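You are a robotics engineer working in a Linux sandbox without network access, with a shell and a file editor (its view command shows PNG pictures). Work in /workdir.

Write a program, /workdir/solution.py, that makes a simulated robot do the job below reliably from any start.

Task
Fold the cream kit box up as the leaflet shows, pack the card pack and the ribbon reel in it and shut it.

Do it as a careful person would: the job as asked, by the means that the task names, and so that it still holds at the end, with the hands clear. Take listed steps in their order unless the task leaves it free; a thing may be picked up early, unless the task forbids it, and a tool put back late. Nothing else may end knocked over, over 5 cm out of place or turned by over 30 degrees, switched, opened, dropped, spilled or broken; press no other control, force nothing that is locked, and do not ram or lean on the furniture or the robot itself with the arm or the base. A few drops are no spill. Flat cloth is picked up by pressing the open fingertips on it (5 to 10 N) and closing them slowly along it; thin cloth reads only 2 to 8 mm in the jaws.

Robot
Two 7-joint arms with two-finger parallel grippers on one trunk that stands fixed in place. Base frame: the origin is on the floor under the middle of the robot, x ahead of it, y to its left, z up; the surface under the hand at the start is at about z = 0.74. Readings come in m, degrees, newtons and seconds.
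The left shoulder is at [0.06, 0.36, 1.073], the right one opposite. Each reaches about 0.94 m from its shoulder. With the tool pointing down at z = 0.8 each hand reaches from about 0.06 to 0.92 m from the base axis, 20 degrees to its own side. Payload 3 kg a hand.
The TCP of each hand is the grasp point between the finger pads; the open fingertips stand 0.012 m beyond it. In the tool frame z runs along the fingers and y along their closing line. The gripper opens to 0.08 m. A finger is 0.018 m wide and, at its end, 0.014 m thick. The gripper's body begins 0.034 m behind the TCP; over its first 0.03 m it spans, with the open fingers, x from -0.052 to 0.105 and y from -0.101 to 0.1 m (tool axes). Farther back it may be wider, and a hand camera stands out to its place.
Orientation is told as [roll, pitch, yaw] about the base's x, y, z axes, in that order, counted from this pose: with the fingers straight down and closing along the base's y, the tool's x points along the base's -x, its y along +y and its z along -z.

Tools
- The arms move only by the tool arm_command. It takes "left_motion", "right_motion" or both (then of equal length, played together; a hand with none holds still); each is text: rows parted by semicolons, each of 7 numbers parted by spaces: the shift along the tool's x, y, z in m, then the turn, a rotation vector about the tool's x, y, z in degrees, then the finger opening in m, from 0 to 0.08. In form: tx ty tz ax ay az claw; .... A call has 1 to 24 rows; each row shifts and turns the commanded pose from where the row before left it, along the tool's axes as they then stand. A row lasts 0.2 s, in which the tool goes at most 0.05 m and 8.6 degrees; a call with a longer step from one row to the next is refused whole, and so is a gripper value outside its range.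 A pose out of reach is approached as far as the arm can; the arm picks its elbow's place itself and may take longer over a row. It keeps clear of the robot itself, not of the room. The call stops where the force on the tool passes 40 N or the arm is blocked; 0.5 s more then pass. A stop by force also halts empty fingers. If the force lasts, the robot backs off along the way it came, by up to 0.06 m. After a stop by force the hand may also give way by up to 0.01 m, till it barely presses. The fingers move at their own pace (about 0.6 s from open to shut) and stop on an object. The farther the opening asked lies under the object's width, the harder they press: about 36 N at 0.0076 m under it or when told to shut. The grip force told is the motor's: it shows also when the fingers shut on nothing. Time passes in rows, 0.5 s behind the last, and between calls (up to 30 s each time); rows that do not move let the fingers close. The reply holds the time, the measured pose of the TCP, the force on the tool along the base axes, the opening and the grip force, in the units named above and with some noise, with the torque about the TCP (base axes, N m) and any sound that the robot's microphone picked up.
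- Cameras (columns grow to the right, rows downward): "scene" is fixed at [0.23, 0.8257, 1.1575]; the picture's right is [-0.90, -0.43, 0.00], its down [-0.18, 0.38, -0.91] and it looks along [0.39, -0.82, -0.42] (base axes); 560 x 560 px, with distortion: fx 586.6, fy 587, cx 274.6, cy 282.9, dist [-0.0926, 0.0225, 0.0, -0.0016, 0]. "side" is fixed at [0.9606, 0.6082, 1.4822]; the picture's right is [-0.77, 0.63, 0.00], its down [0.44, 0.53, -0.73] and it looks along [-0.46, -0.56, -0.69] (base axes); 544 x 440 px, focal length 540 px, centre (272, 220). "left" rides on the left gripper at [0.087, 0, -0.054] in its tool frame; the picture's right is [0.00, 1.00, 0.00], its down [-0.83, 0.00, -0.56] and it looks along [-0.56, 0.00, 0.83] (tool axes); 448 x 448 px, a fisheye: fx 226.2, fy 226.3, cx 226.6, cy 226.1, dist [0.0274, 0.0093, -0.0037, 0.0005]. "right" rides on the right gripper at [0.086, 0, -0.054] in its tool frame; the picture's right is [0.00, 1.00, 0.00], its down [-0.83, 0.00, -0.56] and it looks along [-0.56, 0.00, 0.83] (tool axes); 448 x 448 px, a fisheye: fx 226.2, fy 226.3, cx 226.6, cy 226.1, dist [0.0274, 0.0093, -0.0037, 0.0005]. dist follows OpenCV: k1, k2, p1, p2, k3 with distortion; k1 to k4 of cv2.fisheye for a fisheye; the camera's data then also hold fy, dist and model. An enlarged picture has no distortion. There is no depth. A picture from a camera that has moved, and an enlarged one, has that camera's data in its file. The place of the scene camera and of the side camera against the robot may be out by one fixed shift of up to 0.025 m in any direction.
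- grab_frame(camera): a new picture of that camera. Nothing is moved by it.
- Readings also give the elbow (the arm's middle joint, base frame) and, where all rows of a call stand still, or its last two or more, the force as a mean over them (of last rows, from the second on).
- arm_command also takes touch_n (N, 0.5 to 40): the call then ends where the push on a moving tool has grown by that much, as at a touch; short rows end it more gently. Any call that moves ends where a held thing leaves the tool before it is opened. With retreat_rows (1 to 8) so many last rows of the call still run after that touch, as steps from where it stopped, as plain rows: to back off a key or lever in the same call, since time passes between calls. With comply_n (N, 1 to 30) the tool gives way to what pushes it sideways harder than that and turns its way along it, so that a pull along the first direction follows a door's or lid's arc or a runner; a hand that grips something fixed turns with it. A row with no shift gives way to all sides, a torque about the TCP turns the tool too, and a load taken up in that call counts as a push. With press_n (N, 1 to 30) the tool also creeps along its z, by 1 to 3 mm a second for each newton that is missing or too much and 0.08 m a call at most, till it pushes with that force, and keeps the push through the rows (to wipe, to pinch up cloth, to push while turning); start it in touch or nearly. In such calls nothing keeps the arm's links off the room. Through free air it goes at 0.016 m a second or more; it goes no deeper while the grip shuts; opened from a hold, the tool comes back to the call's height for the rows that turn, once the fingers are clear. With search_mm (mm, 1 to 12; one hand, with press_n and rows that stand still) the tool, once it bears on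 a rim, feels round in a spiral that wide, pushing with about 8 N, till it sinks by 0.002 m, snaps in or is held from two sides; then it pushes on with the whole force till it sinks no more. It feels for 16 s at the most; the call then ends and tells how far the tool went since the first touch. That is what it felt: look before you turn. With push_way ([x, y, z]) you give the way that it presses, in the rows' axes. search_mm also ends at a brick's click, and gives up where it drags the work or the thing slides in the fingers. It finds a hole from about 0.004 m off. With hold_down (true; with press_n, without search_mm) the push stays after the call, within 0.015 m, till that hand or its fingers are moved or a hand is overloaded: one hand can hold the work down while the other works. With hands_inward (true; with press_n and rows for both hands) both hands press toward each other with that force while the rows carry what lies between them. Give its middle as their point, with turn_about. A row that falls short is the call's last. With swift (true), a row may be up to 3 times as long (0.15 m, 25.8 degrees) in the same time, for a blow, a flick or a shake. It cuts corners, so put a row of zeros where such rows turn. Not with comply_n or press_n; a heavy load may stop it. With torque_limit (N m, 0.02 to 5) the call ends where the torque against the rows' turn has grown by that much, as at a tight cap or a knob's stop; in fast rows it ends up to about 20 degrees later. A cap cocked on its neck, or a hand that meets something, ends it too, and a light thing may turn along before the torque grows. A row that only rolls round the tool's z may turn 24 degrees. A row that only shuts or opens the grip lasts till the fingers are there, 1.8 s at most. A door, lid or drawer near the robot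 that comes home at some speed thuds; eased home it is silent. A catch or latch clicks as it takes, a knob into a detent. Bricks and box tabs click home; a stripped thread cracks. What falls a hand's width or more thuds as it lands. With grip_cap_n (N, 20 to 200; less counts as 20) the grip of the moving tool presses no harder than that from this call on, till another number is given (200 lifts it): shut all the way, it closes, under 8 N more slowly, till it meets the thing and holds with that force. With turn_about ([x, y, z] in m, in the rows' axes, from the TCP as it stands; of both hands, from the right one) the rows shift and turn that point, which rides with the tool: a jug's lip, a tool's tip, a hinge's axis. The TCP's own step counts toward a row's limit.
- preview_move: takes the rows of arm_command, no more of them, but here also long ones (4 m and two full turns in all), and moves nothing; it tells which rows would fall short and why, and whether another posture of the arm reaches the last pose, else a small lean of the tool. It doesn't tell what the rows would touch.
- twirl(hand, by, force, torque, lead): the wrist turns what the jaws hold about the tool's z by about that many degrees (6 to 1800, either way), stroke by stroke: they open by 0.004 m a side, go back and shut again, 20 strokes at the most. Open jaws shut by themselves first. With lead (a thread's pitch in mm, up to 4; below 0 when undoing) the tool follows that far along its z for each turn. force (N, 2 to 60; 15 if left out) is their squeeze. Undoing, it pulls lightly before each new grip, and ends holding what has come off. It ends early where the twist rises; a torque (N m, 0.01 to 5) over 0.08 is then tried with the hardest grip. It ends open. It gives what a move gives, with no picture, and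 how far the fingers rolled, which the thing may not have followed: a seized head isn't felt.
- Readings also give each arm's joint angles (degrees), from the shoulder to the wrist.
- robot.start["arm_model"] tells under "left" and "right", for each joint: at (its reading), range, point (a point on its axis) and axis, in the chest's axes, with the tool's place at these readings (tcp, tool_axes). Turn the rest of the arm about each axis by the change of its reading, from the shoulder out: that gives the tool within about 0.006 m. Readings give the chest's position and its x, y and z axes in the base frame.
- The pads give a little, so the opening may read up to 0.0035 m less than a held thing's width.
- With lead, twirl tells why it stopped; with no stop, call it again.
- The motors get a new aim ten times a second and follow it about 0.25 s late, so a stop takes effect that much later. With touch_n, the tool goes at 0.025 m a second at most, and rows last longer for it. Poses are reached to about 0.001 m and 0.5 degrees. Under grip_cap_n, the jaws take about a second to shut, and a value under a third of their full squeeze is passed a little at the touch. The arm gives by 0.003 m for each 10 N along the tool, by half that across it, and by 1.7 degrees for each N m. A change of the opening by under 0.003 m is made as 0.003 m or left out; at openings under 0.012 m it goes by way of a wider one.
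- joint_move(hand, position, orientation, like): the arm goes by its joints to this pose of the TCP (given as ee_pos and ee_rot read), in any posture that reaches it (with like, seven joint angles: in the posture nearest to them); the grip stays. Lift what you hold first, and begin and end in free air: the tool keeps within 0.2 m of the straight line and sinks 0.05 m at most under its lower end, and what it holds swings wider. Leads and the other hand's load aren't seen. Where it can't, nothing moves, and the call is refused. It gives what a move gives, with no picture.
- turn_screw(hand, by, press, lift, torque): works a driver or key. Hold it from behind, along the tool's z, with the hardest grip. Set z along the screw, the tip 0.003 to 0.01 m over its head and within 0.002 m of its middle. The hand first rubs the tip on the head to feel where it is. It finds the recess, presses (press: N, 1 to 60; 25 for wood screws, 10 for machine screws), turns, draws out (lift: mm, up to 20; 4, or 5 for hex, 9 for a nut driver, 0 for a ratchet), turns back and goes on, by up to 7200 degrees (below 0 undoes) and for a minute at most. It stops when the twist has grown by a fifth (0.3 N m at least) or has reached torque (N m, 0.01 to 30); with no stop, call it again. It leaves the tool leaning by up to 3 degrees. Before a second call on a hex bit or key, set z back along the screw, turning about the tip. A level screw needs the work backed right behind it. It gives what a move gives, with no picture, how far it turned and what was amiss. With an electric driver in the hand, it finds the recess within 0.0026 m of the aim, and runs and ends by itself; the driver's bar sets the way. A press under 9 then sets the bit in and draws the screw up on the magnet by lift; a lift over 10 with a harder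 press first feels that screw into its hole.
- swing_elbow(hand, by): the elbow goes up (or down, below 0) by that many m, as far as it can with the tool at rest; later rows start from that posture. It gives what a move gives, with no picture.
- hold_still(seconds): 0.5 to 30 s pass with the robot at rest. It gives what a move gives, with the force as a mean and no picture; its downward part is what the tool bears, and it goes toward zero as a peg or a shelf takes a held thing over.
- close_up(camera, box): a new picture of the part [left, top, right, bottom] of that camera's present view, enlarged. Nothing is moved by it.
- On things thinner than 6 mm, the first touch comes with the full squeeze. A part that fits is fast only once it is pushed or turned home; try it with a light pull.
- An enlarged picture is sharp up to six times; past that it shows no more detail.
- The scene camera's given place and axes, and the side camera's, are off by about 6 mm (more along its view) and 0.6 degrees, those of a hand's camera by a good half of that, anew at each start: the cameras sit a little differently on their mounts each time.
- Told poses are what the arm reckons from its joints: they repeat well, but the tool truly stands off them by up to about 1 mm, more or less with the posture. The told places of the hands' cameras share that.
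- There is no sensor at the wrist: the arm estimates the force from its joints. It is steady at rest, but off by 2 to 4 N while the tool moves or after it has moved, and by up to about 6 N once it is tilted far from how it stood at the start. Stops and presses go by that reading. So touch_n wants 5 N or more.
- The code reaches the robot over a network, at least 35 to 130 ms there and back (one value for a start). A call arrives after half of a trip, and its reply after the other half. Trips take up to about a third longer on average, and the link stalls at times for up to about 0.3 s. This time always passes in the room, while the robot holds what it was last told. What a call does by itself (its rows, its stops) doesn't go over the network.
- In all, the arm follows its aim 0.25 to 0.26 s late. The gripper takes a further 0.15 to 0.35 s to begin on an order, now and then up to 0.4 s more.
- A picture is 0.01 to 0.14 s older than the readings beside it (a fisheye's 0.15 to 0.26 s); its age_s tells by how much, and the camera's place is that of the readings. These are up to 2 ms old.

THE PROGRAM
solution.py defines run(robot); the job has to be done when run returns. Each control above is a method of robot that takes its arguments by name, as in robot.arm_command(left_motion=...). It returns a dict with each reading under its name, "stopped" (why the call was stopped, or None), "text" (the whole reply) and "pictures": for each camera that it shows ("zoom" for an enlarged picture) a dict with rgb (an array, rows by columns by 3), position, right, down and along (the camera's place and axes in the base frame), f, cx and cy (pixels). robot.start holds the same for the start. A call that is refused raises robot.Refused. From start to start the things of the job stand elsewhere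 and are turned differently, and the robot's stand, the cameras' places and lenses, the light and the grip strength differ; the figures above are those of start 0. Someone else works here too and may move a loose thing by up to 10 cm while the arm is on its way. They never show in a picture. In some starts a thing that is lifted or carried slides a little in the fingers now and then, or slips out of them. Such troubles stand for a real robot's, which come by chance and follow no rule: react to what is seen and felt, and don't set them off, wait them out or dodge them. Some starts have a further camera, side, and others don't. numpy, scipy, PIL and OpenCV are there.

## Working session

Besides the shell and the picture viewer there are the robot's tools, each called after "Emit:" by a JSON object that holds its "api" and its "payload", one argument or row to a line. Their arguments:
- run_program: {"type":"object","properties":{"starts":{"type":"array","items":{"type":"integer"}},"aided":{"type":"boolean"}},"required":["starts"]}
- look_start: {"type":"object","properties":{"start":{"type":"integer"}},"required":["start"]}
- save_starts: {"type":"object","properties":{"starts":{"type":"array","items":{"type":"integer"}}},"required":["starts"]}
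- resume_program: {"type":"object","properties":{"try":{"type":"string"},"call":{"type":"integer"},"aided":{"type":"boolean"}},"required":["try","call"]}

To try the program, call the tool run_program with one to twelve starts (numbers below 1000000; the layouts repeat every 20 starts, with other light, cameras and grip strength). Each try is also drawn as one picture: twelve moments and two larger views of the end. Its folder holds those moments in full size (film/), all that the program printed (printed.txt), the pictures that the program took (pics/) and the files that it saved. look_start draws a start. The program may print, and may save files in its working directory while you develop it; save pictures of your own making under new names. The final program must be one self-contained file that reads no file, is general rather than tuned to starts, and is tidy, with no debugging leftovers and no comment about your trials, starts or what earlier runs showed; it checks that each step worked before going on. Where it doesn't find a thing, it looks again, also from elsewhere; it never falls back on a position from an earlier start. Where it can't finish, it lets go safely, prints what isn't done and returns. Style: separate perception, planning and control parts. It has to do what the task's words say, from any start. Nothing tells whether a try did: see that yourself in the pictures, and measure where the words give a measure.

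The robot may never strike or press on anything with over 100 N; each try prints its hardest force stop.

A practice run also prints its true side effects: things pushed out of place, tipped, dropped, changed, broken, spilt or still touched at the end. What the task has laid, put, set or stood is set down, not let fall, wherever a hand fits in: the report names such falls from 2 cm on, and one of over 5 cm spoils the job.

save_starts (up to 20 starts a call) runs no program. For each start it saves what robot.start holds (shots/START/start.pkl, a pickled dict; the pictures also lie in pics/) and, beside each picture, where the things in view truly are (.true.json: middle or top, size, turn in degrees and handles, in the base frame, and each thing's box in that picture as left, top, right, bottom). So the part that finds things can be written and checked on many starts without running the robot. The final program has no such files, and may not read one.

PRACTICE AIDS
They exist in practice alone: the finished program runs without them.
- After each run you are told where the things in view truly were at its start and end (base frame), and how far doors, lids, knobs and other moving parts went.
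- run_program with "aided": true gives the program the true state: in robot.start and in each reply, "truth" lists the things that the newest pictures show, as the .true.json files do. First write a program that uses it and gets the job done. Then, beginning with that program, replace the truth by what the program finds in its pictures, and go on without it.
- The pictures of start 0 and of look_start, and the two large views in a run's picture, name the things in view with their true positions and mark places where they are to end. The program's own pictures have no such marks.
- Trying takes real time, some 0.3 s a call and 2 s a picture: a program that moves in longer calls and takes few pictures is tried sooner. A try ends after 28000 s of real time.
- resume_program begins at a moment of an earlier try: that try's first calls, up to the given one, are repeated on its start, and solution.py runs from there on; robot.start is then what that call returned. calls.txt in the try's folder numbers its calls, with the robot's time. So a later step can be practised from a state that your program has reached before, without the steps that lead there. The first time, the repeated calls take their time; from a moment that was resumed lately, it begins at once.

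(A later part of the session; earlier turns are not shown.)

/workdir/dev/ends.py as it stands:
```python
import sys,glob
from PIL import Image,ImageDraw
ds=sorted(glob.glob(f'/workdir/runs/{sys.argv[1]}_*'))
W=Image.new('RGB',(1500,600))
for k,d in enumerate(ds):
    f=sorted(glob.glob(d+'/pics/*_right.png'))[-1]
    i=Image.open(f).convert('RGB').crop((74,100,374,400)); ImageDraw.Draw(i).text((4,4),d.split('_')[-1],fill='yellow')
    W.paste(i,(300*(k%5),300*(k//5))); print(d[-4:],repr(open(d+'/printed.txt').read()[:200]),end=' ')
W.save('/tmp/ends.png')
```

View /tmp/ends.png

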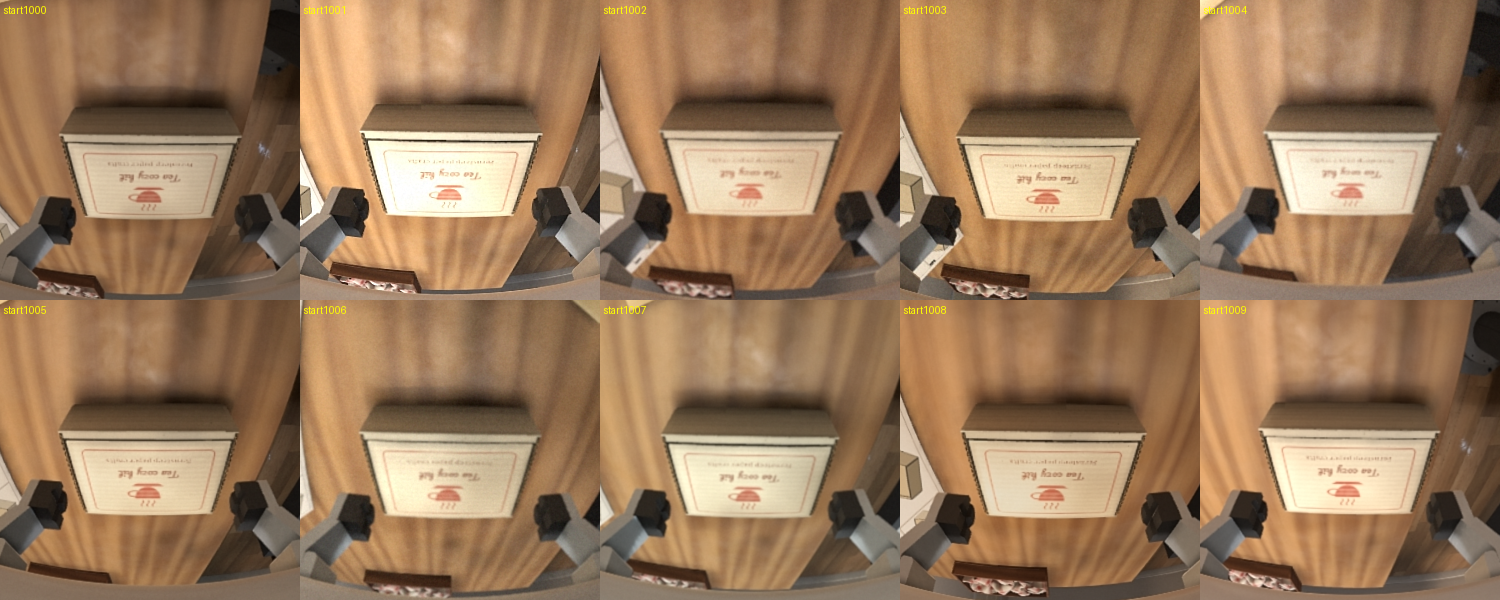

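Emit:
{"api": "run_program", "payload": {
  "starts": [2010,2011,2012,2013,2014,2015,2016,2017,2018,2019]
}}

```text
start 2010: the program ran to its end; ended at 1109 s after 549 calls; force stops 0; side effects: none; picture: runs/109_start2010/film.png
truly, at the start (base frame, m): cream kit box middle [0.414, 0.158, 0.741], turned 13.0 degrees; card pack middle [0.528, -0.162, 0.756], turned 99.0 degrees; cream kit box inside top [0.414, 0.159, 0.743], turned 13.0 degrees; ribbon reel middle [0.399, -0.175, 0.756], turned 96.0 degrees; cream kit box right back ear middle [0.503, 0.274, 0.741], turned to 0.0 degrees (shut 90.0, open 0.0); cream kit box right side middle [0.524, 0.184, 0.741], turned to -0.0 degrees (shut 90.0, open 0.0); cream kit box right lid wing middle [0.47, 0.361, 0.741], turned to 0.0 degrees (shut 90.0, open 0.0); leaflet middle [0.789, 0.089, 0.873], turned -102.0 degrees; cream kit box right front ear middle [0.545, 0.094, 0.741], turned to -0.0 degrees (shut 90.0, open 0.0); cream kit box back wall middle [0.393, 0.249, 0.741], turned to -0.0 degrees (shut 90.0, open 0.0); cream kit box lid middle [0.372, 0.334, 0.741], turned to -0.0 degrees (shut 90.0, open 0.0); goods board middle [0.459, -0.169, 0.744], turned 96.0 degrees; cream kit box front wall middle [0.436, 0.067, 0.741], turned to -0.0 degrees (shut 90.0, open 0.0); cream kit box wall top middle [0.443, 0.038, 0.741], turned to -0.0 degrees (shut 90.0, open 0.0); cream kit box inner wall middle [0.449, 0.009, 0.741], turned to -0.0 degrees (shut 90.0, open 0.0); lid middle [0.93, -0.39, 0.828], turned -86.0 degrees
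truly, at the end (base frame, m): cream kit box middle [0.487, 0.12, 0.741], turned 1.0 degrees; card pack middle [0.512, 0.124, 0.751], turned -178.0 degrees; cream kit box inside top [0.487, 0.121, 0.743], turned 1.0 degrees; ribbon reel middle [0.443, 0.123, 0.751], turned 97.0 degrees; cream kit box wall top middle [0.488, 0.056, 0.795], turned to 86.3 degrees (shut 90.0, open 0.0); cream kit box front wall middle [0.488, 0.053, 0.768], turned to 89.5 degrees (shut 90.0, open 0.0); cream kit box inner wall middle [0.488, 0.06, 0.769], turned to 92.9 degrees (shut 90.0, open 0.0); cream kit box lid flap middle [0.488, 0.064, 0.77], turned to 86.2 degrees (shut 90.0, open 0.0); cream kit box left front ear middle [0.431, 0.055, 0.768], turned to 89.6 degrees (shut 90.0, open 0.0); cream kit box right front ear middle [0.546, 0.057, 0.768], turned to 89.6 degrees (shut 90.0, open 0.0); cream kit box lid middle [0.487, 0.127, 0.793], turned to 93.5 degrees (shut 90.0, open 0.0); cream kit box left lid wing middle [0.405, 0.123, 0.773], turned to 88.8 degrees (shut 90.0, open 0.0); cream kit box right lid wing middle [0.57, 0.125, 0.773], turned to 88.9 degrees (shut 90.0, open 0.0); cream kit box left side middle [0.401, 0.118, 0.768], turned to 89.5 degrees (shut 90.0, open 0.0); cream kit box right side middle [0.574, 0.121, 0.768], turned to 89.5 degrees (shut 90.0, open 0.0); cream kit box back wall middle [0.487, 0.187, 0.768], turned to 87.7 degrees (shut 90.0, open 0.0)
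truly, parts that move: cream kit box right back ear turns from 90 (shut) to 0 (open) degrees: 0 at the start, -13.9 to 142.7 on the way, 89.5 at the end; cream kit box right side turns from 90 (shut) to 0 (open) degrees: -0 at the start, -0 to 142.9 on the way, 89.5 at the end; cream kit box right lid wing turns from 90 (shut) to 0 (open) degrees: 0 at the start, 0 to 149.6 on the way, 88.9 at the end; cream kit box right front ear turns from 90 (shut) to 0 (open) degrees: -0 at the start, -13.7 to 143.3 on the way, 89.6 at the end; cream kit box back wall turns from 90 (shut) to 0 (open) degrees: -0 at the start, -3 to 88.9 on the way, 87.7 at the end; cream kit box lid turns from 90 (shut) to 0 (open) degrees: -0 at the start, -1.6 to 93.5 on the way, 93.5 at the end; cream kit box front wall turns from 90 (shut) to 0 (open) degrees: -0 at the start, -0.2 to 90.5 on the way, 89.5 at the end; cream kit box wall top turns from 90 (shut) to 0 (open) degrees: -0 at the start, -0.5 to 88.1 on the way, 86.3 at the end

start 2011: the program ran to its end; ended at 1080 s after 517 calls; force stops 0; side effects: none; picture: runs/109_start2011/film.png
truly, at the start (base frame, m): cream kit box middle [0.686, 0.09, 0.741], turned 15.0 degrees; card pack middle [0.663, -0.246, 0.756], turned -92.0 degrees; cream kit box inside top [0.686, 0.092, 0.743], turned 15.0 degrees; ribbon reel middle [0.792, -0.257, 0.756], turned -95.0 degrees; goods board middle [0.732, -0.252, 0.744], turned -95.0 degrees; cream kit box left back ear middle [0.553, 0.151, 0.741], turned to 0.0 degrees (shut 90.0, open 0.0); cream kit box back wall middle [0.663, 0.18, 0.741], turned to -0.0 degrees (shut 90.0, open 0.0); cream kit box left side middle [0.576, 0.062, 0.741], turned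 to -0.0 degrees (shut 90.0, open 0.0); cream kit box left lid wing middle [0.541, 0.243, 0.741], turned to 0.0 degrees (shut 90.0, open 0.0); cream kit box lid middle [0.64, 0.266, 0.741], turned to -0.0 degrees (shut 90.0, open 0.0); cream kit box right back ear middle [0.772, 0.208, 0.741], turned to 0.0 degrees (shut 90.0, open 0.0); cream kit box left front ear middle [0.6, -0.028, 0.741], turned to -0.0 degrees (shut 90.0, open 0.0); cream kit box front wall middle [0.709, 0.0, 0.741], turned to -0.0 degrees (shut 90.0, open 0.0); cream kit box right side middle [0.795, 0.119, 0.741], turned to -0.0 degrees (shut 90.0, open 0.0); cream kit box right lid wing middle [0.738, 0.294, 0.741], turned to 0.0 degrees (shut 90.0, open 0.0); cream kit box lid flap middle [0.619, 0.346, 0.741], turned to 0.0 degrees (shut 90.0, open 0.0)
truly, at the end (base frame, m): cream kit box middle [0.548, 0.091, 0.741], turned 0.0 degrees; card pack middle [0.572, 0.092, 0.751], turned 1.0 degrees; cream kit box inside top [0.548, 0.092, 0.743], turned 0.0 degrees; ribbon reel middle [0.504, 0.093, 0.751], turned -95.0 degrees; cream kit box wall top middle [0.549, 0.027, 0.795], turned to 85.8 degrees (shut 90.0, open 0.0); cream kit box front wall middle [0.549, 0.024, 0.768], turned to 89.5 degrees (shut 90.0, open 0.0); cream kit box inner wall middle [0.549, 0.031, 0.769], turned to 93.4 degrees (shut 90.0, open 0.0); cream kit box lid flap middle [0.549, 0.036, 0.77], turned to 86.3 degrees (shut 90.0, open 0.0); cream kit box right front ear middle [0.606, 0.028, 0.768], turned to 89.6 degrees (shut 90.0, open 0.0); cream kit box left front ear middle [0.492, 0.027, 0.768], turned to 89.6 degrees (shut 90.0, open 0.0); cream kit box lid middle [0.548, 0.098, 0.793], turned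 to 93.5 degrees (shut 90.0, open 0.0); cream kit box left lid wing middle [0.466, 0.095, 0.774], turned to 89.5 degrees (shut 90.0, open 0.0); cream kit box right lid wing middle [0.631, 0.096, 0.774], turned to 88.3 degrees (shut 90.0, open 0.0); cream kit box right side middle [0.635, 0.091, 0.768], turned to 89.5 degrees (shut 90.0, open 0.0); cream kit box left side middle [0.462, 0.09, 0.768], turned to 89.5 degrees (shut 90.0, open 0.0); cream kit box back wall middle [0.548, 0.158, 0.768], turned to 87.7 degrees (shut 90.0, open 0.0)
truly, parts that move: cream kit box left back ear turns from 90 (shut) to 0 (open) degrees: 0 at the start, -23.6 to 144.2 on the way, 89.5 at the end; cream kit box back wall turns from 90 (shut) to 0 (open) degrees: -0 at the start, -2.3 to 87.7 on the way, 87.7 at the end; cream kit box left side turns from 90 (shut) to 0 (open) degrees: -0 at the start, -0 to 146.4 on the way, 89.5 at the end; cream kit box left lid wing turns from 90 (shut) to 0 (open) degrees: 0 at the start, -0.1 to 152.6 on the way, 89.5 at the end; cream kit box lid turns from 90 (shut) to 0 (open) degrees: -0 at the start, -1.1 to 93.5 on the way, 93.5 at the end; cream kit box right back ear turns from 90 (shut) to 0 (open) degrees: 0 at the start, -16.7 to 146.2 on the way, 89.5 at the end; cream kit box left front ear turns from 90 (shut) to 0 (open) degrees: -0 at the start, -23.3 to 144.8 on the way, 89.6 at the end; cream kit box front wall turns from 90 (shut) to 0 (open) degrees: -0 at the start, -0.1 to 90.5 on the way, 89.5 at the end

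start 2012: the program ran to its end; ended at 1030 s after 511 calls; force stops 0; side effects: none; picture: runs/109_start2012/film.png
truly, at the start (base frame, m): cream kit box middle [0.569, 0.107, 0.741], turned -6.0 degrees; card pack middle [0.606, -0.199, 0.756], turned -84.0 degrees; cream kit box inside top [0.569, 0.109, 0.743], turned -6.0 degrees; ribbon reel middle [0.736, -0.192, 0.756], turned -87.0 degrees; cream kit box lid middle [0.589, 0.287, 0.741], turned to -0.0 degrees (shut 90.0, open 0.0); cream kit box back wall middle [0.579, 0.2, 0.741], turned to -0.0 degrees (shut 90.0, open 0.0); cream kit box right lid wing middle [0.69, 0.279, 0.741], turned to 0.0 degrees (shut 90.0, open 0.0); cream kit box lid flap middle [0.597, 0.37, 0.741], turned to 0.0 degrees (shut 90.0, open 0.0); cream kit box left lid wing middle [0.488, 0.301, 0.741], turned to 0.0 degrees (shut 90.0, open 0.0); cream kit box right back ear middle [0.691, 0.187, 0.741], turned to 0.0 degrees (shut 90.0, open 0.0); cream kit box left back ear middle [0.467, 0.211, 0.741], turned to 0.0 degrees (shut 90.0, open 0.0); cream kit box right side middle [0.682, 0.095, 0.741], turned to -0.0 degrees (shut 90.0, open 0.0); cream kit box left side middle [0.457, 0.119, 0.741], turned to -0.0 degrees (shut 90.0, open 0.0); goods board middle [0.676, -0.195, 0.744], turned -87.0 degrees; cream kit box inner wall middle [0.553, -0.045, 0.741], turned to -0.0 degrees (shut 90.0, open 0.0); cream kit box front wall middle [0.559, 0.014, 0.741], turned to -0.0 degrees (shut 90.0, open 0.0)
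truly, at the end (base frame, m): cream kit box middle [0.493, 0.093, 0.741], turned 1.0 degrees; card pack middle [0.516, 0.098, 0.751], turned 1.0 degrees; cream kit box inside top [0.493, 0.095, 0.743], turned 1.0 degrees; ribbon reel middle [0.449, 0.097, 0.751], turned -85.0 degrees; cream kit box wall top middle [0.495, 0.03, 0.795], turned to 85.4 degrees (shut 90.0, open 0.0); cream kit box front wall middle [0.495, 0.027, 0.768], turned to 89.5 degrees (shut 90.0, open 0.0); cream kit box inner wall middle [0.495, 0.034, 0.769], turned to 93.8 degrees (shut 90.0, open 0.0); cream kit box lid flap middle [0.494, 0.038, 0.77], turned to 86.2 degrees (shut 90.0, open 0.0); cream kit box left front ear middle [0.437, 0.029, 0.768], turned to 89.6 degrees (shut 90.0, open 0.0); cream kit box right front ear middle [0.552, 0.031, 0.768], turned to 89.6 degrees (shut 90.0, open 0.0); cream kit box lid middle [0.493, 0.101, 0.793], turned to 93.6 degrees (shut 90.0, open 0.0); cream kit box left lid wing middle [0.411, 0.096, 0.773], turned to 89.2 degrees (shut 90.0, open 0.0); cream kit box right lid wing middle [0.576, 0.1, 0.773], turned to 88.8 degrees (shut 90.0, open 0.0); cream kit box left side middle [0.407, 0.092, 0.768], turned to 89.5 degrees (shut 90.0, open 0.0); cream kit box right side middle [0.58, 0.095, 0.768], turned to 89.5 degrees (shut 90.0, open 0.0); cream kit box back wall middle [0.492, 0.161, 0.768], turned to 87.7 degrees (shut 90.0, open 0.0)
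truly, parts that move: cream kit box lid turns from 90 (shut) to 0 (open) degrees: -0 at the start, -0.9 to 93.6 on the way, 93.6 at the end; cream kit box back wall turns from 90 (shut) to 0 (open) degrees: -0 at the start, -2 to 89.1 on the way, 87.7 at the end; cream kit box right lid wing turns from 90 (shut) to 0 (open) degrees: 0 at the start, 0 to 149.4 on the way, 88.8 at the end; cream kit box lid flap turns from 90 (shut) to 0 (open) degrees: 0 at the start, 0 to 108 on the way, 86.2 at the end; cream kit box left lid wing turns from 90 (shut) to 0 (open) degrees: 0 at the start, 0 to 150.1 on the way, 89.2 at the end; cream kit box right back ear turns from 90 (shut) to 0 (open) degrees: 0 at the start, -18.8 to 142.7 on the way, 89.6 at the end; cream kit box left back ear turns from 90 (shut) to 0 (open) degrees: 0 at the start, -24 to 146 on the way, 89.6 at the end; cream kit box right side turns from 90 (shut) to 0 (open) degrees: -0 at the start, -0 to 144.6 on the way, 89.5 at the end

start 2013: the program ran to its end; ended at 1038 s after 514 calls; force stops 0; side effects: none; picture: runs/109_start2013/film.png
truly, at the start (base frame, m): cream kit box middle [0.459, 0.169, 0.741], turned -3.0 degrees; card pack middle [0.414, -0.151, 0.756], turned -111.0 degrees; cream kit box inside top [0.459, 0.171, 0.743], turned -3.0 degrees; ribbon reel middle [0.533, -0.204, 0.756], turned -114.0 degrees; cream kit box right lid wing middle [0.572, 0.347, 0.741], turned to 0.0 degrees (shut 90.0, open 0.0); cream kit box right back ear middle [0.578, 0.255, 0.741], turned to 0.0 degrees (shut 90.0, open 0.0); cream kit box lid middle [0.47, 0.35, 0.741], turned to -0.0 degrees (shut 90.0, open 0.0); cream kit box lid flap middle [0.475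, 0.433, 0.741], turned to 0.0 degrees (shut 90.0, open 0.0); cream kit box back wall middle [0.465, 0.262, 0.741], turned to -0.0 degrees (shut 90.0, open 0.0); cream kit box right side middle [0.572, 0.162, 0.741], turned to -0.0 degrees (shut 90.0, open 0.0); goods board middle [0.478, -0.18, 0.744], turned -114.0 degrees; cream kit box left lid wing middle [0.369, 0.359, 0.741], turned to 0.0 degrees (shut 90.0, open 0.0); cream kit box left back ear middle [0.352, 0.268, 0.741], turned to 0.0 degrees (shut 90.0, open 0.0); cream kit box right front ear middle [0.566, 0.07, 0.741], turned to -0.0 degrees (shut 90.0, open 0.0); leaflet middle [0.845, 0.058, 0.873], turned -100.0 degrees; tea towel middle [0.675, 0.667, 0.761], its own corners [[0.557, 0.738, 0.747], [0.557, 0.582, 0.759], [0.793, 0.596, 0.747], [0.792, 0.737, 0.747]], 32% lying open
truly, at the end (base frame, m): cream kit box middle [0.507, 0.133, 0.741], turned 0.0 degrees; card pack middle [0.53, 0.137, 0.751], turned 0.0 degrees; cream kit box inside top [0.507, 0.135, 0.743], turned 0.0 degrees; ribbon reel middle [0.464, 0.136, 0.751], turned -115.0 degrees; cream kit box wall top middle [0.507, 0.069, 0.795], turned to 82.9 degrees (shut 90.0, open 0.0); cream kit box front wall middle [0.507, 0.066, 0.768], turned to 89.5 degrees (shut 90.0, open 0.0); cream kit box inner wall middle [0.507, 0.073, 0.769], turned to 96.3 degrees (shut 90.0, open 0.0); cream kit box lid flap middle [0.507, 0.077, 0.769], turned to 88.6 degrees (shut 90.0, open 0.0); cream kit box right front ear middle [0.564, 0.069, 0.768], turned to 89.6 degrees (shut 90.0, open 0.0); cream kit box left front ear middle [0.449, 0.07, 0.768], turned to 89.6 degrees (shut 90.0, open 0.0); cream kit box lid middle [0.507, 0.138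, 0.793], turned to 91.6 degrees (shut 90.0, open 0.0); cream kit box right lid wing middle [0.59, 0.135, 0.773], turned to 88.0 degrees (shut 90.0, open 0.0); cream kit box left lid wing middle [0.424, 0.136, 0.773], turned to 88.6 degrees (shut 90.0, open 0.0); cream kit box right side middle [0.594, 0.133, 0.768], turned to 89.4 degrees (shut 90.0, open 0.0); cream kit box left side middle [0.42, 0.133, 0.768], turned to 89.4 degrees (shut 90.0, open 0.0); cream kit box back wall middle [0.507, 0.2, 0.768], turned to 89.9 degrees (shut 90.0, open 0.0)
truly, parts that move: cream kit box right lid wing turns from 90 (shut) to 0 (open) degrees: 0 at the start, 0 to 147.1 on the way, 88 at the end; cream kit box right back ear turns from 90 (shut) to 0 (open) degrees: 0 at the start, -14.6 to 143.3 on the way, 89.6 at the end; cream kit box lid turns from 90 (shut) to 0 (open) degrees: -0 at the start, -1.2 to 91.6 on the way, 91.6 at the end; cream kit box lid flap turns from 90 (shut) to 0 (open) degrees: 0 at the start, 0 to 111.1 on the way, 88.6 at the end; cream kit box back wall turns from 90 (shut) to 0 (open) degrees: -0 at the start, -4.4 to 90 on the way, 89.9 at the end; cream kit box right side turns from 90 (shut) to 0 (open) degrees: -0 at the start, -0 to 143.2 on the way, 89.4 at the end; cream kit box left lid wing turns from 90 (shut) to 0 (open) degrees: 0 at the start, 0 to 148.9 on the way, 88.6 at the end; cream kit box left back ear turns from 90 (shut) to 0 (open) degrees: 0 at the start, -22.3 to 144.2 on the way, 89.6 at the end

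start 2014: the program ran to its end; ended at 1074 s after 528 calls; force stops 0; side effects: none; picture: runs/109_start2014/film.png
truly, at the start (base frame, m): cream kit box middle [0.531, 0.016, 0.741], turned 9.0 degrees; card pack middle [0.497, -0.295, 0.756], turned -72.0 degrees; cream kit box inside top [0.531, 0.018, 0.743], turned 9.0 degrees; ribbon reel middle [0.623, -0.26, 0.756], turned -75.0 degrees; cream kit box back wall middle [0.516, 0.108, 0.741], turned to -0.0 degrees (shut 90.0, open 0.0); cream kit box left back ear middle [0.405, 0.089, 0.741], turned to 0.0 degrees (shut 90.0, open 0.0); cream kit box left side middle [0.42, -0.002, 0.741], turned to -0.0 degrees (shut 90.0, open 0.0); goods board middle [0.565, -0.276, 0.744], turned -75.0 degrees; cream kit box right back ear middle [0.628, 0.126, 0.741], turned to 0.0 degrees (shut 90.0, open 0.0); cream kit box right side middle [0.643, 0.034, 0.741], turned to -0.0 degrees (shut 90.0, open 0.0); cream kit box lid middle [0.502, 0.195, 0.741], turned to -0.0 degrees (shut 90.0, open 0.0); cream kit box front wall middle [0.546, -0.076, 0.741], turned to -0.0 degrees (shut 90.0, open 0.0); cream kit box left lid wing middle [0.401, 0.181, 0.741], turned to 0.0 degrees (shut 90.0, open 0.0); cream kit box wall top middle [0.551, -0.106, 0.741], turned to -0.0 degrees (shut 90.0, open 0.0); cream kit box left front ear middle [0.435, -0.094, 0.741], turned to -0.0 degrees (shut 90.0, open 0.0); cream kit box right lid wing middle [0.602, 0.214, 0.741], turned to 0.0 degrees (shut 90.0, open 0.0)
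truly, at the end (base frame, m): cream kit box middle [0.478, 0.081, 0.741], turned 1.0 degrees; card pack middle [0.501, 0.084, 0.751], turned 1.0 degrees; cream kit box inside top [0.478, 0.082, 0.743], turned 1.0 degrees; ribbon reel middle [0.434, 0.083, 0.751], turned -74.0 degrees; cream kit box wall top middle [0.479, 0.017, 0.795], turned to 85.5 degrees (shut 90.0, open 0.0); cream kit box front wall middle [0.479, 0.014, 0.768], turned to 89.5 degrees (shut 90.0, open 0.0); cream kit box inner wall middle [0.479, 0.021, 0.769], turned to 93.7 degrees (shut 90.0, open 0.0); cream kit box lid flap middle [0.479, 0.026, 0.768], turned to 85.4 degrees (shut 90.0, open 0.0); cream kit box left front ear middle [0.422, 0.016, 0.768], turned to 89.6 degrees (shut 90.0, open 0.0); cream kit box right front ear middle [0.536, 0.018, 0.768], turned to 89.6 degrees (shut 90.0, open 0.0); cream kit box lid middle [0.478, 0.088, 0.792], turned to 94.4 degrees (shut 90.0, open 0.0); cream kit box left lid wing middle [0.395, 0.084, 0.772], turned to 88.4 degrees (shut 90.0, open 0.0); cream kit box right lid wing middle [0.56, 0.087, 0.772], turned to 88.5 degrees (shut 90.0, open 0.0); cream kit box left side middle [0.391, 0.079, 0.768], turned to 89.7 degrees (shut 90.0, open 0.0); cream kit box right side middle [0.564, 0.082, 0.768], turned to 89.7 degrees (shut 90.0, open 0.0); cream kit box back wall middle [0.476, 0.148, 0.768], turned to 87.7 degrees (shut 90.0, open 0.0)
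truly, parts that move: cream kit box back wall turns from 90 (shut) to 0 (open) degrees: -0 at the start, -2 to 89.5 on the way, 87.7 at the end; cream kit box left back ear turns from 90 (shut) to 0 (open) degrees: 0 at the start, -25.4 to 144.9 on the way, 89.6 at the end; cream kit box left side turns from 90 (shut) to 0 (open) degrees: -0 at the start, -0 to 147 on the way, 89.7 at the end; cream kit box right back ear turns from 90 (shut) to 0 (open) degrees: 0 at the start, -14 to 144.1 on the way, 89.6 at the end; cream kit box right side turns from 90 (shut) to 0 (open) degrees: -0 at the start, -0 to 142.9 on the way, 89.7 at the end; cream kit box lid turns from 90 (shut) to 0 (open) degrees: -0 at the start, -1.1 to 94.4 on the way, 94.4 at the end; cream kit box front wall turns from 90 (shut) to 0 (open) degrees: -0 at the start, -0.1 to 90.5 on the way, 89.5 at the end; cream kit box left lid wing turns from 90 (shut) to 0 (open) degrees: 0 at the start, 0 to 148.7 on the way, 88.4 at the end

start 2015: the program ran to its end; ended at 1074 s after 547 calls; force stops 0; side effects: none; picture: runs/109_start2015/film.png
truly, at the start (base frame, m): cream kit box middle [0.422, 0.168, 0.741], turned 0.0 degrees; card pack middle [0.446, -0.187, 0.756], turned -76.0 degrees; cream kit box inside top [0.422, 0.169, 0.743], turned 0.0 degrees; ribbon reel middle [0.573, -0.162, 0.756], turned -79.0 degrees; leaflet middle [0.721, 0.217, 0.873], turned -101.0 degrees; cream kit box right side middle [0.535, 0.168, 0.741], turned to -0.0 degrees (shut 90.0, open 0.0); cream kit box right back ear middle [0.534, 0.261, 0.741], turned to 0.0 degrees (shut 90.0, open 0.0); cream kit box right front ear middle [0.535, 0.075, 0.741], turned to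 -0.0 degrees (shut 90.0, open 0.0); cream kit box right lid wing middle [0.523, 0.352, 0.741], turned to 0.0 degrees (shut 90.0, open 0.0); cream kit box back wall middle [0.421, 0.261, 0.741], turned to -0.0 degrees (shut 90.0, open 0.0); cream kit box front wall middle [0.422, 0.074, 0.741], turned to -0.0 degrees (shut 90.0, open 0.0); goods board middle [0.514, -0.173, 0.744], turned -79.0 degrees; cream kit box wall top middle [0.422, 0.045, 0.741], turned to -0.0 degrees (shut 90.0, open 0.0); cream kit box lid middle [0.421, 0.349, 0.741], turned to -0.0 degrees (shut 90.0, open 0.0); cream kit box inner wall middle [0.422, 0.015, 0.741], turned to 0.0 degrees (shut 90.0, open 0.0); cream kit box left side middle [0.308, 0.167, 0.741], turned to -0.0 degrees (shut 90.0, open 0.0)
truly, at the end (base frame, m): cream kit box middle [0.421, 0.106, 0.741], turned 0.0 degrees; card pack middle [0.445, 0.111, 0.751], turned 0.0 degrees; cream kit box inside top [0.421, 0.107, 0.743], turned 0.0 degrees; ribbon reel middle [0.378, 0.111, 0.751], turned -79.0 degrees; cream kit box wall top middle [0.421, 0.042, 0.795], turned to 85.6 degrees (shut 90.0, open 0.0); cream kit box front wall middle [0.421, 0.039, 0.768], turned to 89.5 degrees (shut 90.0, open 0.0); cream kit box inner wall middle [0.421, 0.046, 0.769], turned to 93.6 degrees (shut 90.0, open 0.0); cream kit box lid flap middle [0.421, 0.05, 0.769], turned to 88.6 degrees (shut 90.0, open 0.0); cream kit box right front ear middle [0.478, 0.043, 0.768], turned to 89.6 degrees (shut 90.0, open 0.0); cream kit box left front ear middle [0.364, 0.042, 0.768], turned to 89.6 degrees (shut 90.0, open 0.0); cream kit box lid middle [0.421, 0.111, 0.793], turned to 91.6 degrees (shut 90.0, open 0.0); cream kit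 box right lid wing middle [0.503, 0.109, 0.773], turned to 88.7 degrees (shut 90.0, open 0.0); cream kit box left lid wing middle [0.338, 0.108, 0.773], turned to 88.5 degrees (shut 90.0, open 0.0); cream kit box right side middle [0.507, 0.106, 0.768], turned to 89.4 degrees (shut 90.0, open 0.0); cream kit box left side middle [0.334, 0.105, 0.768], turned to 89.4 degrees (shut 90.0, open 0.0); cream kit box back wall middle [0.42, 0.172, 0.768], turned to 89.8 degrees (shut 90.0, open 0.0)
truly, parts that move: cream kit box right side turns from 90 (shut) to 0 (open) degrees: -0 at the start, -0 to 143.6 on the way, 89.4 at the end; cream kit box right back ear turns from 90 (shut) to 0 (open) degrees: 0 at the start, -16.3 to 143.8 on the way, 89.6 at the end; cream kit box right front ear turns from 90 (shut) to 0 (open) degrees: -0 at the start, -16.1 to 143.9 on the way, 89.6 at the end; cream kit box right lid wing turns from 90 (shut) to 0 (open) degrees: 0 at the start, 0 to 148.9 on the way, 88.7 at the end; cream kit box back wall turns from 90 (shut) to 0 (open) degrees: -0 at the start, -1.7 to 90 on the way, 89.8 at the end; cream kit box front wall turns from 90 (shut) to 0 (open) degrees: -0 at the start, -0.1 to 90.5 on the way, 89.5 at the end; cream kit box wall top turns from 90 (shut) to 0 (open) degrees: -0 at the start, -0.2 to 88.6 on the way, 85.6 at the end; cream kit box lid turns from 90 (shut) to 0 (open) degrees: -0 at the start, -0.6 to 91.6 on the way, 91.6 at the end

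start 2016: the program ran to its end; ended at 1041 s after 516 calls; force stops 0; side effects: none; picture: runs/109_start2016/film.png
truly, at the start (base frame, m): cream kit box middle [0.537, 0.017, 0.741], turned 4.0 degrees; card pack middle [0.539, -0.259, 0.756], turned -85.0 degrees; cream kit box inside top [0.536, 0.019, 0.743], turned 4.0 degrees; ribbon reel middle [0.669, -0.255, 0.756], turned -88.0 degrees; goods board middle [0.609, -0.257, 0.744], turned -88.0 degrees; cream kit box inner wall middle [0.547, -0.135, 0.741], turned to -0.0 degrees (shut 90.0, open 0.0); cream kit box back wall middle [0.53, 0.11, 0.741], turned to -0.0 degrees (shut 90.0, open 0.0); cream kit box left back ear middle [0.417, 0.102, 0.741], turned to 0.0 degrees (shut 90.0, open 0.0); cream kit box left side middle [0.424, 0.01, 0.741], turned to -0.0 degrees (shut 90.0, open 0.0); cream kit box wall top middle [0.545, -0.105, 0.741], turned to -0.0 degrees (shut 90.0, open 0.0); cream kit box lid middle [0.524, 0.198, 0.741], turned to -0.0 degrees (shut 90.0, open 0.0); cream kit box left lid wing middle [0.423, 0.194, 0.741], turned to 0.0 degrees (shut 90.0, open 0.0); cream kit box front wall middle [0.543, -0.076, 0.741], turned to -0.0 degrees (shut 90.0, open 0.0); cream kit box left front ear middle [0.43, -0.083, 0.741], turned to -0.0 degrees (shut 90.0, open 0.0); cream kit box right back ear middle [0.643, 0.117, 0.741], turned to 0.0 degrees (shut 90.0, open 0.0); cream kit box right side middle [0.649, 0.025, 0.741], turned to -0.0 degrees (shut 90.0, open 0.0)
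truly, at the end (base frame, m): cream kit box middle [0.495, 0.082, 0.741], turned -1.0 degrees; card pack middle [0.519, 0.084, 0.751], turned -1.0 degrees; cream kit box inside top [0.495, 0.084, 0.743], turned -1.0 degrees; ribbon reel middle [0.452, 0.085, 0.751], turned -89.0 degrees; cream kit box wall top middle [0.493, 0.018, 0.795], turned to 86.5 degrees (shut 90.0, open 0.0); cream kit box front wall middle [0.493, 0.015, 0.768], turned to 89.5 degrees (shut 90.0, open 0.0); cream kit box lid flap middle [0.494, 0.027, 0.771], turned to 86.5 degrees (shut 90.0, open 0.0); cream kit box inner wall middle [0.494, 0.022, 0.769], turned to 92.8 degrees (shut 90.0, open 0.0); cream kit box left front ear middle [0.436, 0.02, 0.768], turned to 89.6 degrees (shut 90.0, open 0.0); cream kit box right front ear middle [0.551, 0.017, 0.768], turned to 89.6 degrees (shut 90.0, open 0.0); cream kit box lid middle [0.495, 0.089, 0.794], turned to 93.2 degrees (shut 90.0, open 0.0); cream kit box left lid wing middle [0.412, 0.088, 0.774], turned to 88.0 degrees (shut 90.0, open 0.0); cream kit box right lid wing middle [0.577, 0.085, 0.774], turned to 88.0 degrees (shut 90.0, open 0.0); cream kit box left side middle [0.408, 0.084, 0.768], turned to 89.4 degrees (shut 90.0, open 0.0); cream kit box right side middle [0.581, 0.08, 0.768], turned to 89.4 degrees (shut 90.0, open 0.0); cream kit box back wall middle [0.496, 0.15, 0.768], turned to 87.7 degrees (shut 90.0, open 0.0)
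truly, parts that move: cream kit box inner wall turns from 90 (shut) to 0 (open) degrees: -0 at the start, -0 to 128.1 on the way, 92.8 at the end; cream kit box back wall turns from 90 (shut) to 0 (open) degrees: -0 at the start, -3.6 to 88.4 on the way, 87.7 at the end; cream kit box left back ear turns from 90 (shut) to 0 (open) degrees: 0 at the start, -23.3 to 145 on the way, 89.5 at the end; cream kit box left side turns from 90 (shut) to 0 (open) degrees: -0 at the start, -0 to 146.3 on the way, 89.4 at the end; cream kit box wall top turns from 90 (shut) to 0 (open) degrees: -0 at the start, -0.3 to 88.5 on the way, 86.5 at the end; cream kit box lid turns from 90 (shut) to 0 (open) degrees: -0 at the start, -1.3 to 93.2 on the way, 93.2 at the end; cream kit box left lid wing turns from 90 (shut) to 0 (open) degrees: 0 at the start, 0 to 147.9 on the way, 88 at the end; cream kit box front wall turns from 90 (shut) to 0 (open) degrees: -0 at the start, -0.7 to 90.5 on the way, 89.5 at the end

start 2017: the program ran to its end; ended at 1065 s after 531 calls; force stops 0; side effects: none; picture: runs/109_start2017/film.png
truly, at the start (base frame, m): cream kit box middle [0.487, 0.134, 0.741], turned -17.0 degrees; card pack middle [0.444, -0.211, 0.756], turned -76.0 degrees; cream kit box inside top [0.488, 0.135, 0.743], turned -17.0 degrees; ribbon reel middle [0.572, -0.185, 0.756], turned -79.0 degrees; leaflet middle [0.748, 0.145, 0.873], turned -100.0 degrees; cream kit box right back ear middle [0.623, 0.189, 0.741], turned to 0.0 degrees (shut 90.0, open 0.0); cream kit box right side middle [0.596, 0.1, 0.741], turned to -0.0 degrees (shut 90.0, open 0.0); cream kit box back wall middle [0.515, 0.223, 0.741], turned to -0.0 degrees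 (shut 90.0, open 0.0); cream kit box right lid wing middle [0.639, 0.28, 0.741], turned to 0.0 degrees (shut 90.0, open 0.0); cream kit box lid middle [0.54, 0.307, 0.741], turned to -0.0 degrees (shut 90.0, open 0.0); cream kit box right front ear middle [0.568, 0.012, 0.741], turned to -0.0 degrees (shut 90.0, open 0.0); cream kit box front wall middle [0.46, 0.044, 0.741], turned to -0.0 degrees (shut 90.0, open 0.0); cream kit box left back ear middle [0.406, 0.255, 0.741], turned to 0.0 degrees (shut 90.0, open 0.0); cream kit box left side middle [0.379, 0.167, 0.741], turned to -0.0 degrees (shut 90.0, open 0.0); cream kit box wall top middle [0.451, 0.016, 0.741], turned to -0.0 degrees (shut 90.0, open 0.0); goods board middle [0.513, -0.197, 0.744], turned -79.0 degrees
truly, at the end (base frame, m): cream kit box middle [0.46, 0.091, 0.741], turned -1.0 degrees; card pack middle [0.483, 0.095, 0.751], turned -1.0 degrees; cream kit box inside top [0.46, 0.092, 0.743], turned -1.0 degrees; ribbon reel middle [0.416, 0.095, 0.751], turned -80.0 degrees; cream kit box wall top middle [0.459, 0.027, 0.795], turned to 85.5 degrees (shut 90.0, open 0.0); cream kit box front wall middle [0.459, 0.024, 0.768], turned to 89.5 degrees (shut 90.0, open 0.0); cream kit box inner wall middle [0.459, 0.031, 0.769], turned to 93.7 degrees (shut 90.0, open 0.0); cream kit box lid flap middle [0.459, 0.035, 0.77], turned to 86.2 degrees (shut 90.0, open 0.0); cream kit box left front ear middle [0.402, 0.028, 0.768], turned to 89.6 degrees (shut 90.0, open 0.0); cream kit box right front ear middle [0.516, 0.026, 0.768], turned to 89.6 degrees (shut 90.0, open 0.0); cream kit box lid middle [0.46, 0.098, 0.793], turned to 93.5 degrees (shut 90.0, open 0.0); cream kit box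 left lid wing middle [0.378, 0.097, 0.773], turned to 88.0 degrees (shut 90.0, open 0.0); cream kit box right lid wing middle [0.543, 0.094, 0.773], turned to 88.2 degrees (shut 90.0, open 0.0); cream kit box left side middle [0.373, 0.092, 0.768], turned to 89.5 degrees (shut 90.0, open 0.0); cream kit box right side middle [0.547, 0.089, 0.768], turned to 89.5 degrees (shut 90.0, open 0.0); cream kit box back wall middle [0.461, 0.158, 0.768], turned to 87.7 degrees (shut 90.0, open 0.0)
truly, parts that move: cream kit box right back ear turns from 90 (shut) to 0 (open) degrees: 0 at the start, -17.8 to 143.6 on the way, 89.5 at the end; cream kit box right side turns from 90 (shut) to 0 (open) degrees: -0 at the start, -0 to 144.2 on the way, 89.5 at the end; cream kit box back wall turns from 90 (shut) to 0 (open) degrees: -0 at the start, -2.3 to 90 on the way, 87.7 at the end; cream kit box right lid wing turns from 90 (shut) to 0 (open) degrees: 0 at the start, 0 to 148.2 on the way, 88.2 at the end; cream kit box lid turns from 90 (shut) to 0 (open) degrees: -0 at the start, -1.3 to 93.5 on the way, 93.5 at the end; cream kit box right front ear turns from 90 (shut) to 0 (open) degrees: -0 at the start, -17.6 to 143 on the way, 89.6 at the end; cream kit box front wall turns from 90 (shut) to 0 (open) degrees: -0 at the start, -0.1 to 90.5 on the way, 89.5 at the end; cream kit box left back ear turns from 90 (shut) to 0 (open) degrees: 0 at the start, -23.6 to 147.1 on the way, 89.5 at the end

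start 2018: the program ran to its end; ended at 1080 s after 518 calls; force stops 0; side effects: none; picture: runs/109_start2018/film.png
truly, at the start (base frame, m): cream kit box middle [0.567, 0.097, 0.741], turned -27.0 degrees; card pack middle [0.659, -0.216, 0.756], turned 98.0 degrees; cream kit box inside top [0.568, 0.099, 0.743], turned -27.0 degrees; ribbon reel middle [0.529, -0.226, 0.756], turned 95.0 degrees; cream kit box back wall middle [0.61, 0.18, 0.741], turned to -0.0 degrees (shut 90.0, open 0.0); cream kit box left back ear middle [0.509, 0.231, 0.741], turned to 0.0 degrees (shut 90.0, open 0.0); cream kit box lid middle [0.65, 0.258, 0.741], turned to -0.0 degrees (shut 90.0, open 0.0); cream kit box left side middle [0.466, 0.149, 0.741], turned to -0.0 degrees (shut 90.0, open 0.0); cream kit box left lid wing middle [0.561, 0.308, 0.741], turned to 0.0 degrees (shut 90.0, open 0.0); cream kit box right back ear middle [0.71, 0.127, 0.741], turned to 0.0 degrees (shut 90.0, open 0.0); cream kit box right lid wing middle [0.742, 0.214, 0.741], turned to 0.0 degrees (shut 90.0, open 0.0); cream kit box right side middle [0.667, 0.045, 0.741], turned to -0.0 degrees (shut 90.0, open 0.0); cream kit box lid flap middle [0.689, 0.332, 0.741], turned to 0.0 degrees (shut 90.0, open 0.0); cream kit box front wall middle [0.524, 0.014, 0.741], turned to -0.0 degrees (shut 90.0, open 0.0); cream kit box left front ear middle [0.424, 0.067, 0.741], turned to -0.0 degrees (shut 90.0, open 0.0); cream kit box wall top middle [0.51, -0.012, 0.741], turned to -0.0 degrees (shut 90.0, open 0.0)
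truly, at the end (base frame, m): cream kit box middle [0.495, 0.09, 0.741], turned -1.0 degrees; card pack middle [0.519, 0.092, 0.751], turned 179.0 degrees; cream kit box inside top [0.495, 0.091, 0.743], turned -1.0 degrees; ribbon reel middle [0.451, 0.094, 0.751], turned 94.0 degrees; cream kit box wall top middle [0.494, 0.026, 0.795], turned to 86.3 degrees (shut 90.0, open 0.0); cream kit box front wall middle [0.494, 0.023, 0.768], turned to 89.5 degrees (shut 90.0, open 0.0); cream kit box inner wall middle [0.494, 0.03, 0.769], turned to 92.9 degrees (shut 90.0, open 0.0); cream kit box lid flap middle [0.494, 0.033, 0.77], turned to 88.8 degrees (shut 90.0, open 0.0); cream kit box left front ear middle [0.436, 0.027, 0.768], turned to 89.6 degrees (shut 90.0, open 0.0); cream kit box right front ear middle [0.551, 0.025, 0.768], turned to 89.6 degrees (shut 90.0, open 0.0); cream kit box lid middle [0.495, 0.095, 0.793], turned to 91.4 degrees (shut 90.0, open 0.0); cream kit box left lid wing middle [0.412, 0.094, 0.773], turned to 88.0 degrees (shut 90.0, open 0.0); cream kit box right lid wing middle [0.578, 0.091, 0.773], turned to 88.0 degrees (shut 90.0, open 0.0); cream kit box left side middle [0.408, 0.091, 0.768], turned to 89.4 degrees (shut 90.0, open 0.0); cream kit box right side middle [0.582, 0.088, 0.768], turned to 89.4 degrees (shut 90.0, open 0.0); cream kit box back wall middle [0.496, 0.156, 0.768], turned to 90.0 degrees (shut 90.0, open 0.0)
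truly, parts that move: cream kit box back wall turns from 90 (shut) to 0 (open) degrees: -0 at the start, -2.6 to 90.1 on the way, 90 at the end; cream kit box left back ear turns from 90 (shut) to 0 (open) degrees: 0 at the start, -23.5 to 144.2 on the way, 89.6 at the end; cream kit box lid turns from 90 (shut) to 0 (open) degrees: -0 at the start, -1.1 to 91.4 on the way, 91.4 at the end; cream kit box left side turns from 90 (shut) to 0 (open) degrees: -0 at the start, -0 to 146.3 on the way, 89.4 at the end; cream kit box left lid wing turns from 90 (shut) to 0 (open) degrees: 0 at the start, 0 to 147.4 on the way, 88 at the end; cream kit box right back ear turns from 90 (shut) to 0 (open) degrees: 0 at the start, -19.2 to 144.1 on the way, 89.6 at the end; cream kit box right lid wing turns from 90 (shut) to 0 (open) degrees: 0 at the start, 0 to 146.3 on the way, 88 at the end; cream kit box right side turns from 90 (shut) to 0 (open) degrees: -0 at the start, -0 to 144.8 on the way, 89.4 at the end

start 2019: the program ran to its end; ended at 1072 s after 523 calls; force stops 0; side effects: none; picture: runs/109_start2019/film.png
truly, at the start (base frame, m): cream kit box middle [0.572, 0.113, 0.741], turned 9.0 degrees; card pack middle [0.482, -0.219, 0.756], turned -102.0 degrees; cream kit box inside top [0.572, 0.115, 0.743], turned 9.0 degrees; ribbon reel middle [0.608, -0.254, 0.756], turned -105.0 degrees; goods board middle [0.55, -0.238, 0.744], turned -105.0 degrees; cream kit box right lid wing middle [0.644, 0.311, 0.741], turned to 0.0 degrees (shut 90.0, open 0.0); cream kit box back wall middle [0.558, 0.205, 0.741], turned to -0.0 degrees (shut 90.0, open 0.0); cream kit box right back ear middle [0.669, 0.222, 0.741], turned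 to 0.0 degrees (shut 90.0, open 0.0); cream kit box lid middle [0.544, 0.292, 0.741], turned to -0.0 degrees (shut 90.0, open 0.0); cream kit box inner wall middle [0.596, -0.038, 0.741], turned to -0.0 degrees (shut 90.0, open 0.0); cream kit box lid flap middle [0.531, 0.374, 0.741], turned to 0.0 degrees (shut 90.0, open 0.0); cream kit box right side middle [0.684, 0.131, 0.741], turned to -0.0 degrees (shut 90.0, open 0.0); cream kit box left front ear middle [0.475, 0.004, 0.741], turned to -0.0 degrees (shut 90.0, open 0.0); cream kit box wall top middle [0.592, -0.009, 0.741], turned to -0.0 degrees (shut 90.0, open 0.0); cream kit box left lid wing middle [0.443, 0.279, 0.741], turned to 0.0 degrees (shut 90.0, open 0.0); cream kit box left back ear middle [0.446, 0.187, 0.741], turned to 0.0 degrees (shut 90.0, open 0.0)
truly, at the end (base frame, m): cream kit box middle [0.496, 0.093, 0.741], turned 1.0 degrees; card pack middle [0.518, 0.097, 0.751], turned 1.0 degrees; cream kit box inside top [0.496, 0.095, 0.743], turned 1.0 degrees; ribbon reel middle [0.45, 0.097, 0.751], turned -104.0 degrees; cream kit box wall top middle [0.497, 0.03, 0.795], turned to 86.0 degrees (shut 90.0, open 0.0); cream kit box front wall middle [0.497, 0.026, 0.768], turned to 89.5 degrees (shut 90.0, open 0.0); cream kit box inner wall middle [0.497, 0.033, 0.769], turned to 93.3 degrees (shut 90.0, open 0.0); cream kit box lid flap middle [0.497, 0.038, 0.77], turned to 86.2 degrees (shut 90.0, open 0.0); cream kit box left front ear middle [0.44, 0.029, 0.768], turned to 89.6 degrees (shut 90.0, open 0.0); cream kit box right front ear middle [0.554, 0.031, 0.768], turned to 89.6 degrees (shut 90.0, open 0.0); cream kit box lid middle [0.495, 0.1, 0.793], turned to 93.6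 degrees (shut 90.0, open 0.0); cream kit box left lid wing middle [0.413, 0.096, 0.773], turned to 88.0 degrees (shut 90.0, open 0.0); cream kit box right lid wing middle [0.578, 0.099, 0.773], turned to 88.7 degrees (shut 90.0, open 0.0); cream kit box left side middle [0.409, 0.091, 0.768], turned to 89.5 degrees (shut 90.0, open 0.0); cream kit box right side middle [0.582, 0.095, 0.768], turned to 89.5 degrees (shut 90.0, open 0.0); cream kit box back wall middle [0.494, 0.161, 0.768], turned to 87.7 degrees (shut 90.0, open 0.0)
truly, parts that move: cream kit box right lid wing turns from 90 (shut) to 0 (open) degrees: 0 at the start, 0 to 149.2 on the way, 88.7 at the end; cream kit box back wall turns from 90 (shut) to 0 (open) degrees: -0 at the start, -2.5 to 88 on the way, 87.7 at the end; cream kit box right back ear turns from 90 (shut) to 0 (open) degrees: 0 at the start, -17 to 142.2 on the way, 89.5 at the end; cream kit box lid turns from 90 (shut) to 0 (open) degrees: -0 at the start, -1 to 93.6 on the way, 93.6 at the end; cream kit box inner wall turns from 90 (shut) to 0 (open) degrees: -0 at the start, -0 to 127.6 on the way, 93.3 at the end; cream kit box lid flap turns from 90 (shut) to 0 (open) degrees: 0 at the start, 0 to 106.3 on the way, 86.2 at the end; cream kit box right side turns from 90 (shut) to 0 (open) degrees: -0 at the start, -0 to 143.9 on the way, 89.5 at the end; cream kit box left front ear turns from 90 (shut) to 0 (open) degrees: -0 at the start, -21.4 to 146.3 on the way, 89.6 at the end
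```

```bash
cd /workdir && python3 dev/ends.py 109; cmp solution.py dev/final_v1.py && echo same
```

```text
2010 '' 2011 '' 2012 '' 2013 '' 2014 '' 2015 '' 2016 '' 2017 '' 2018 '' 2019 '' same
```

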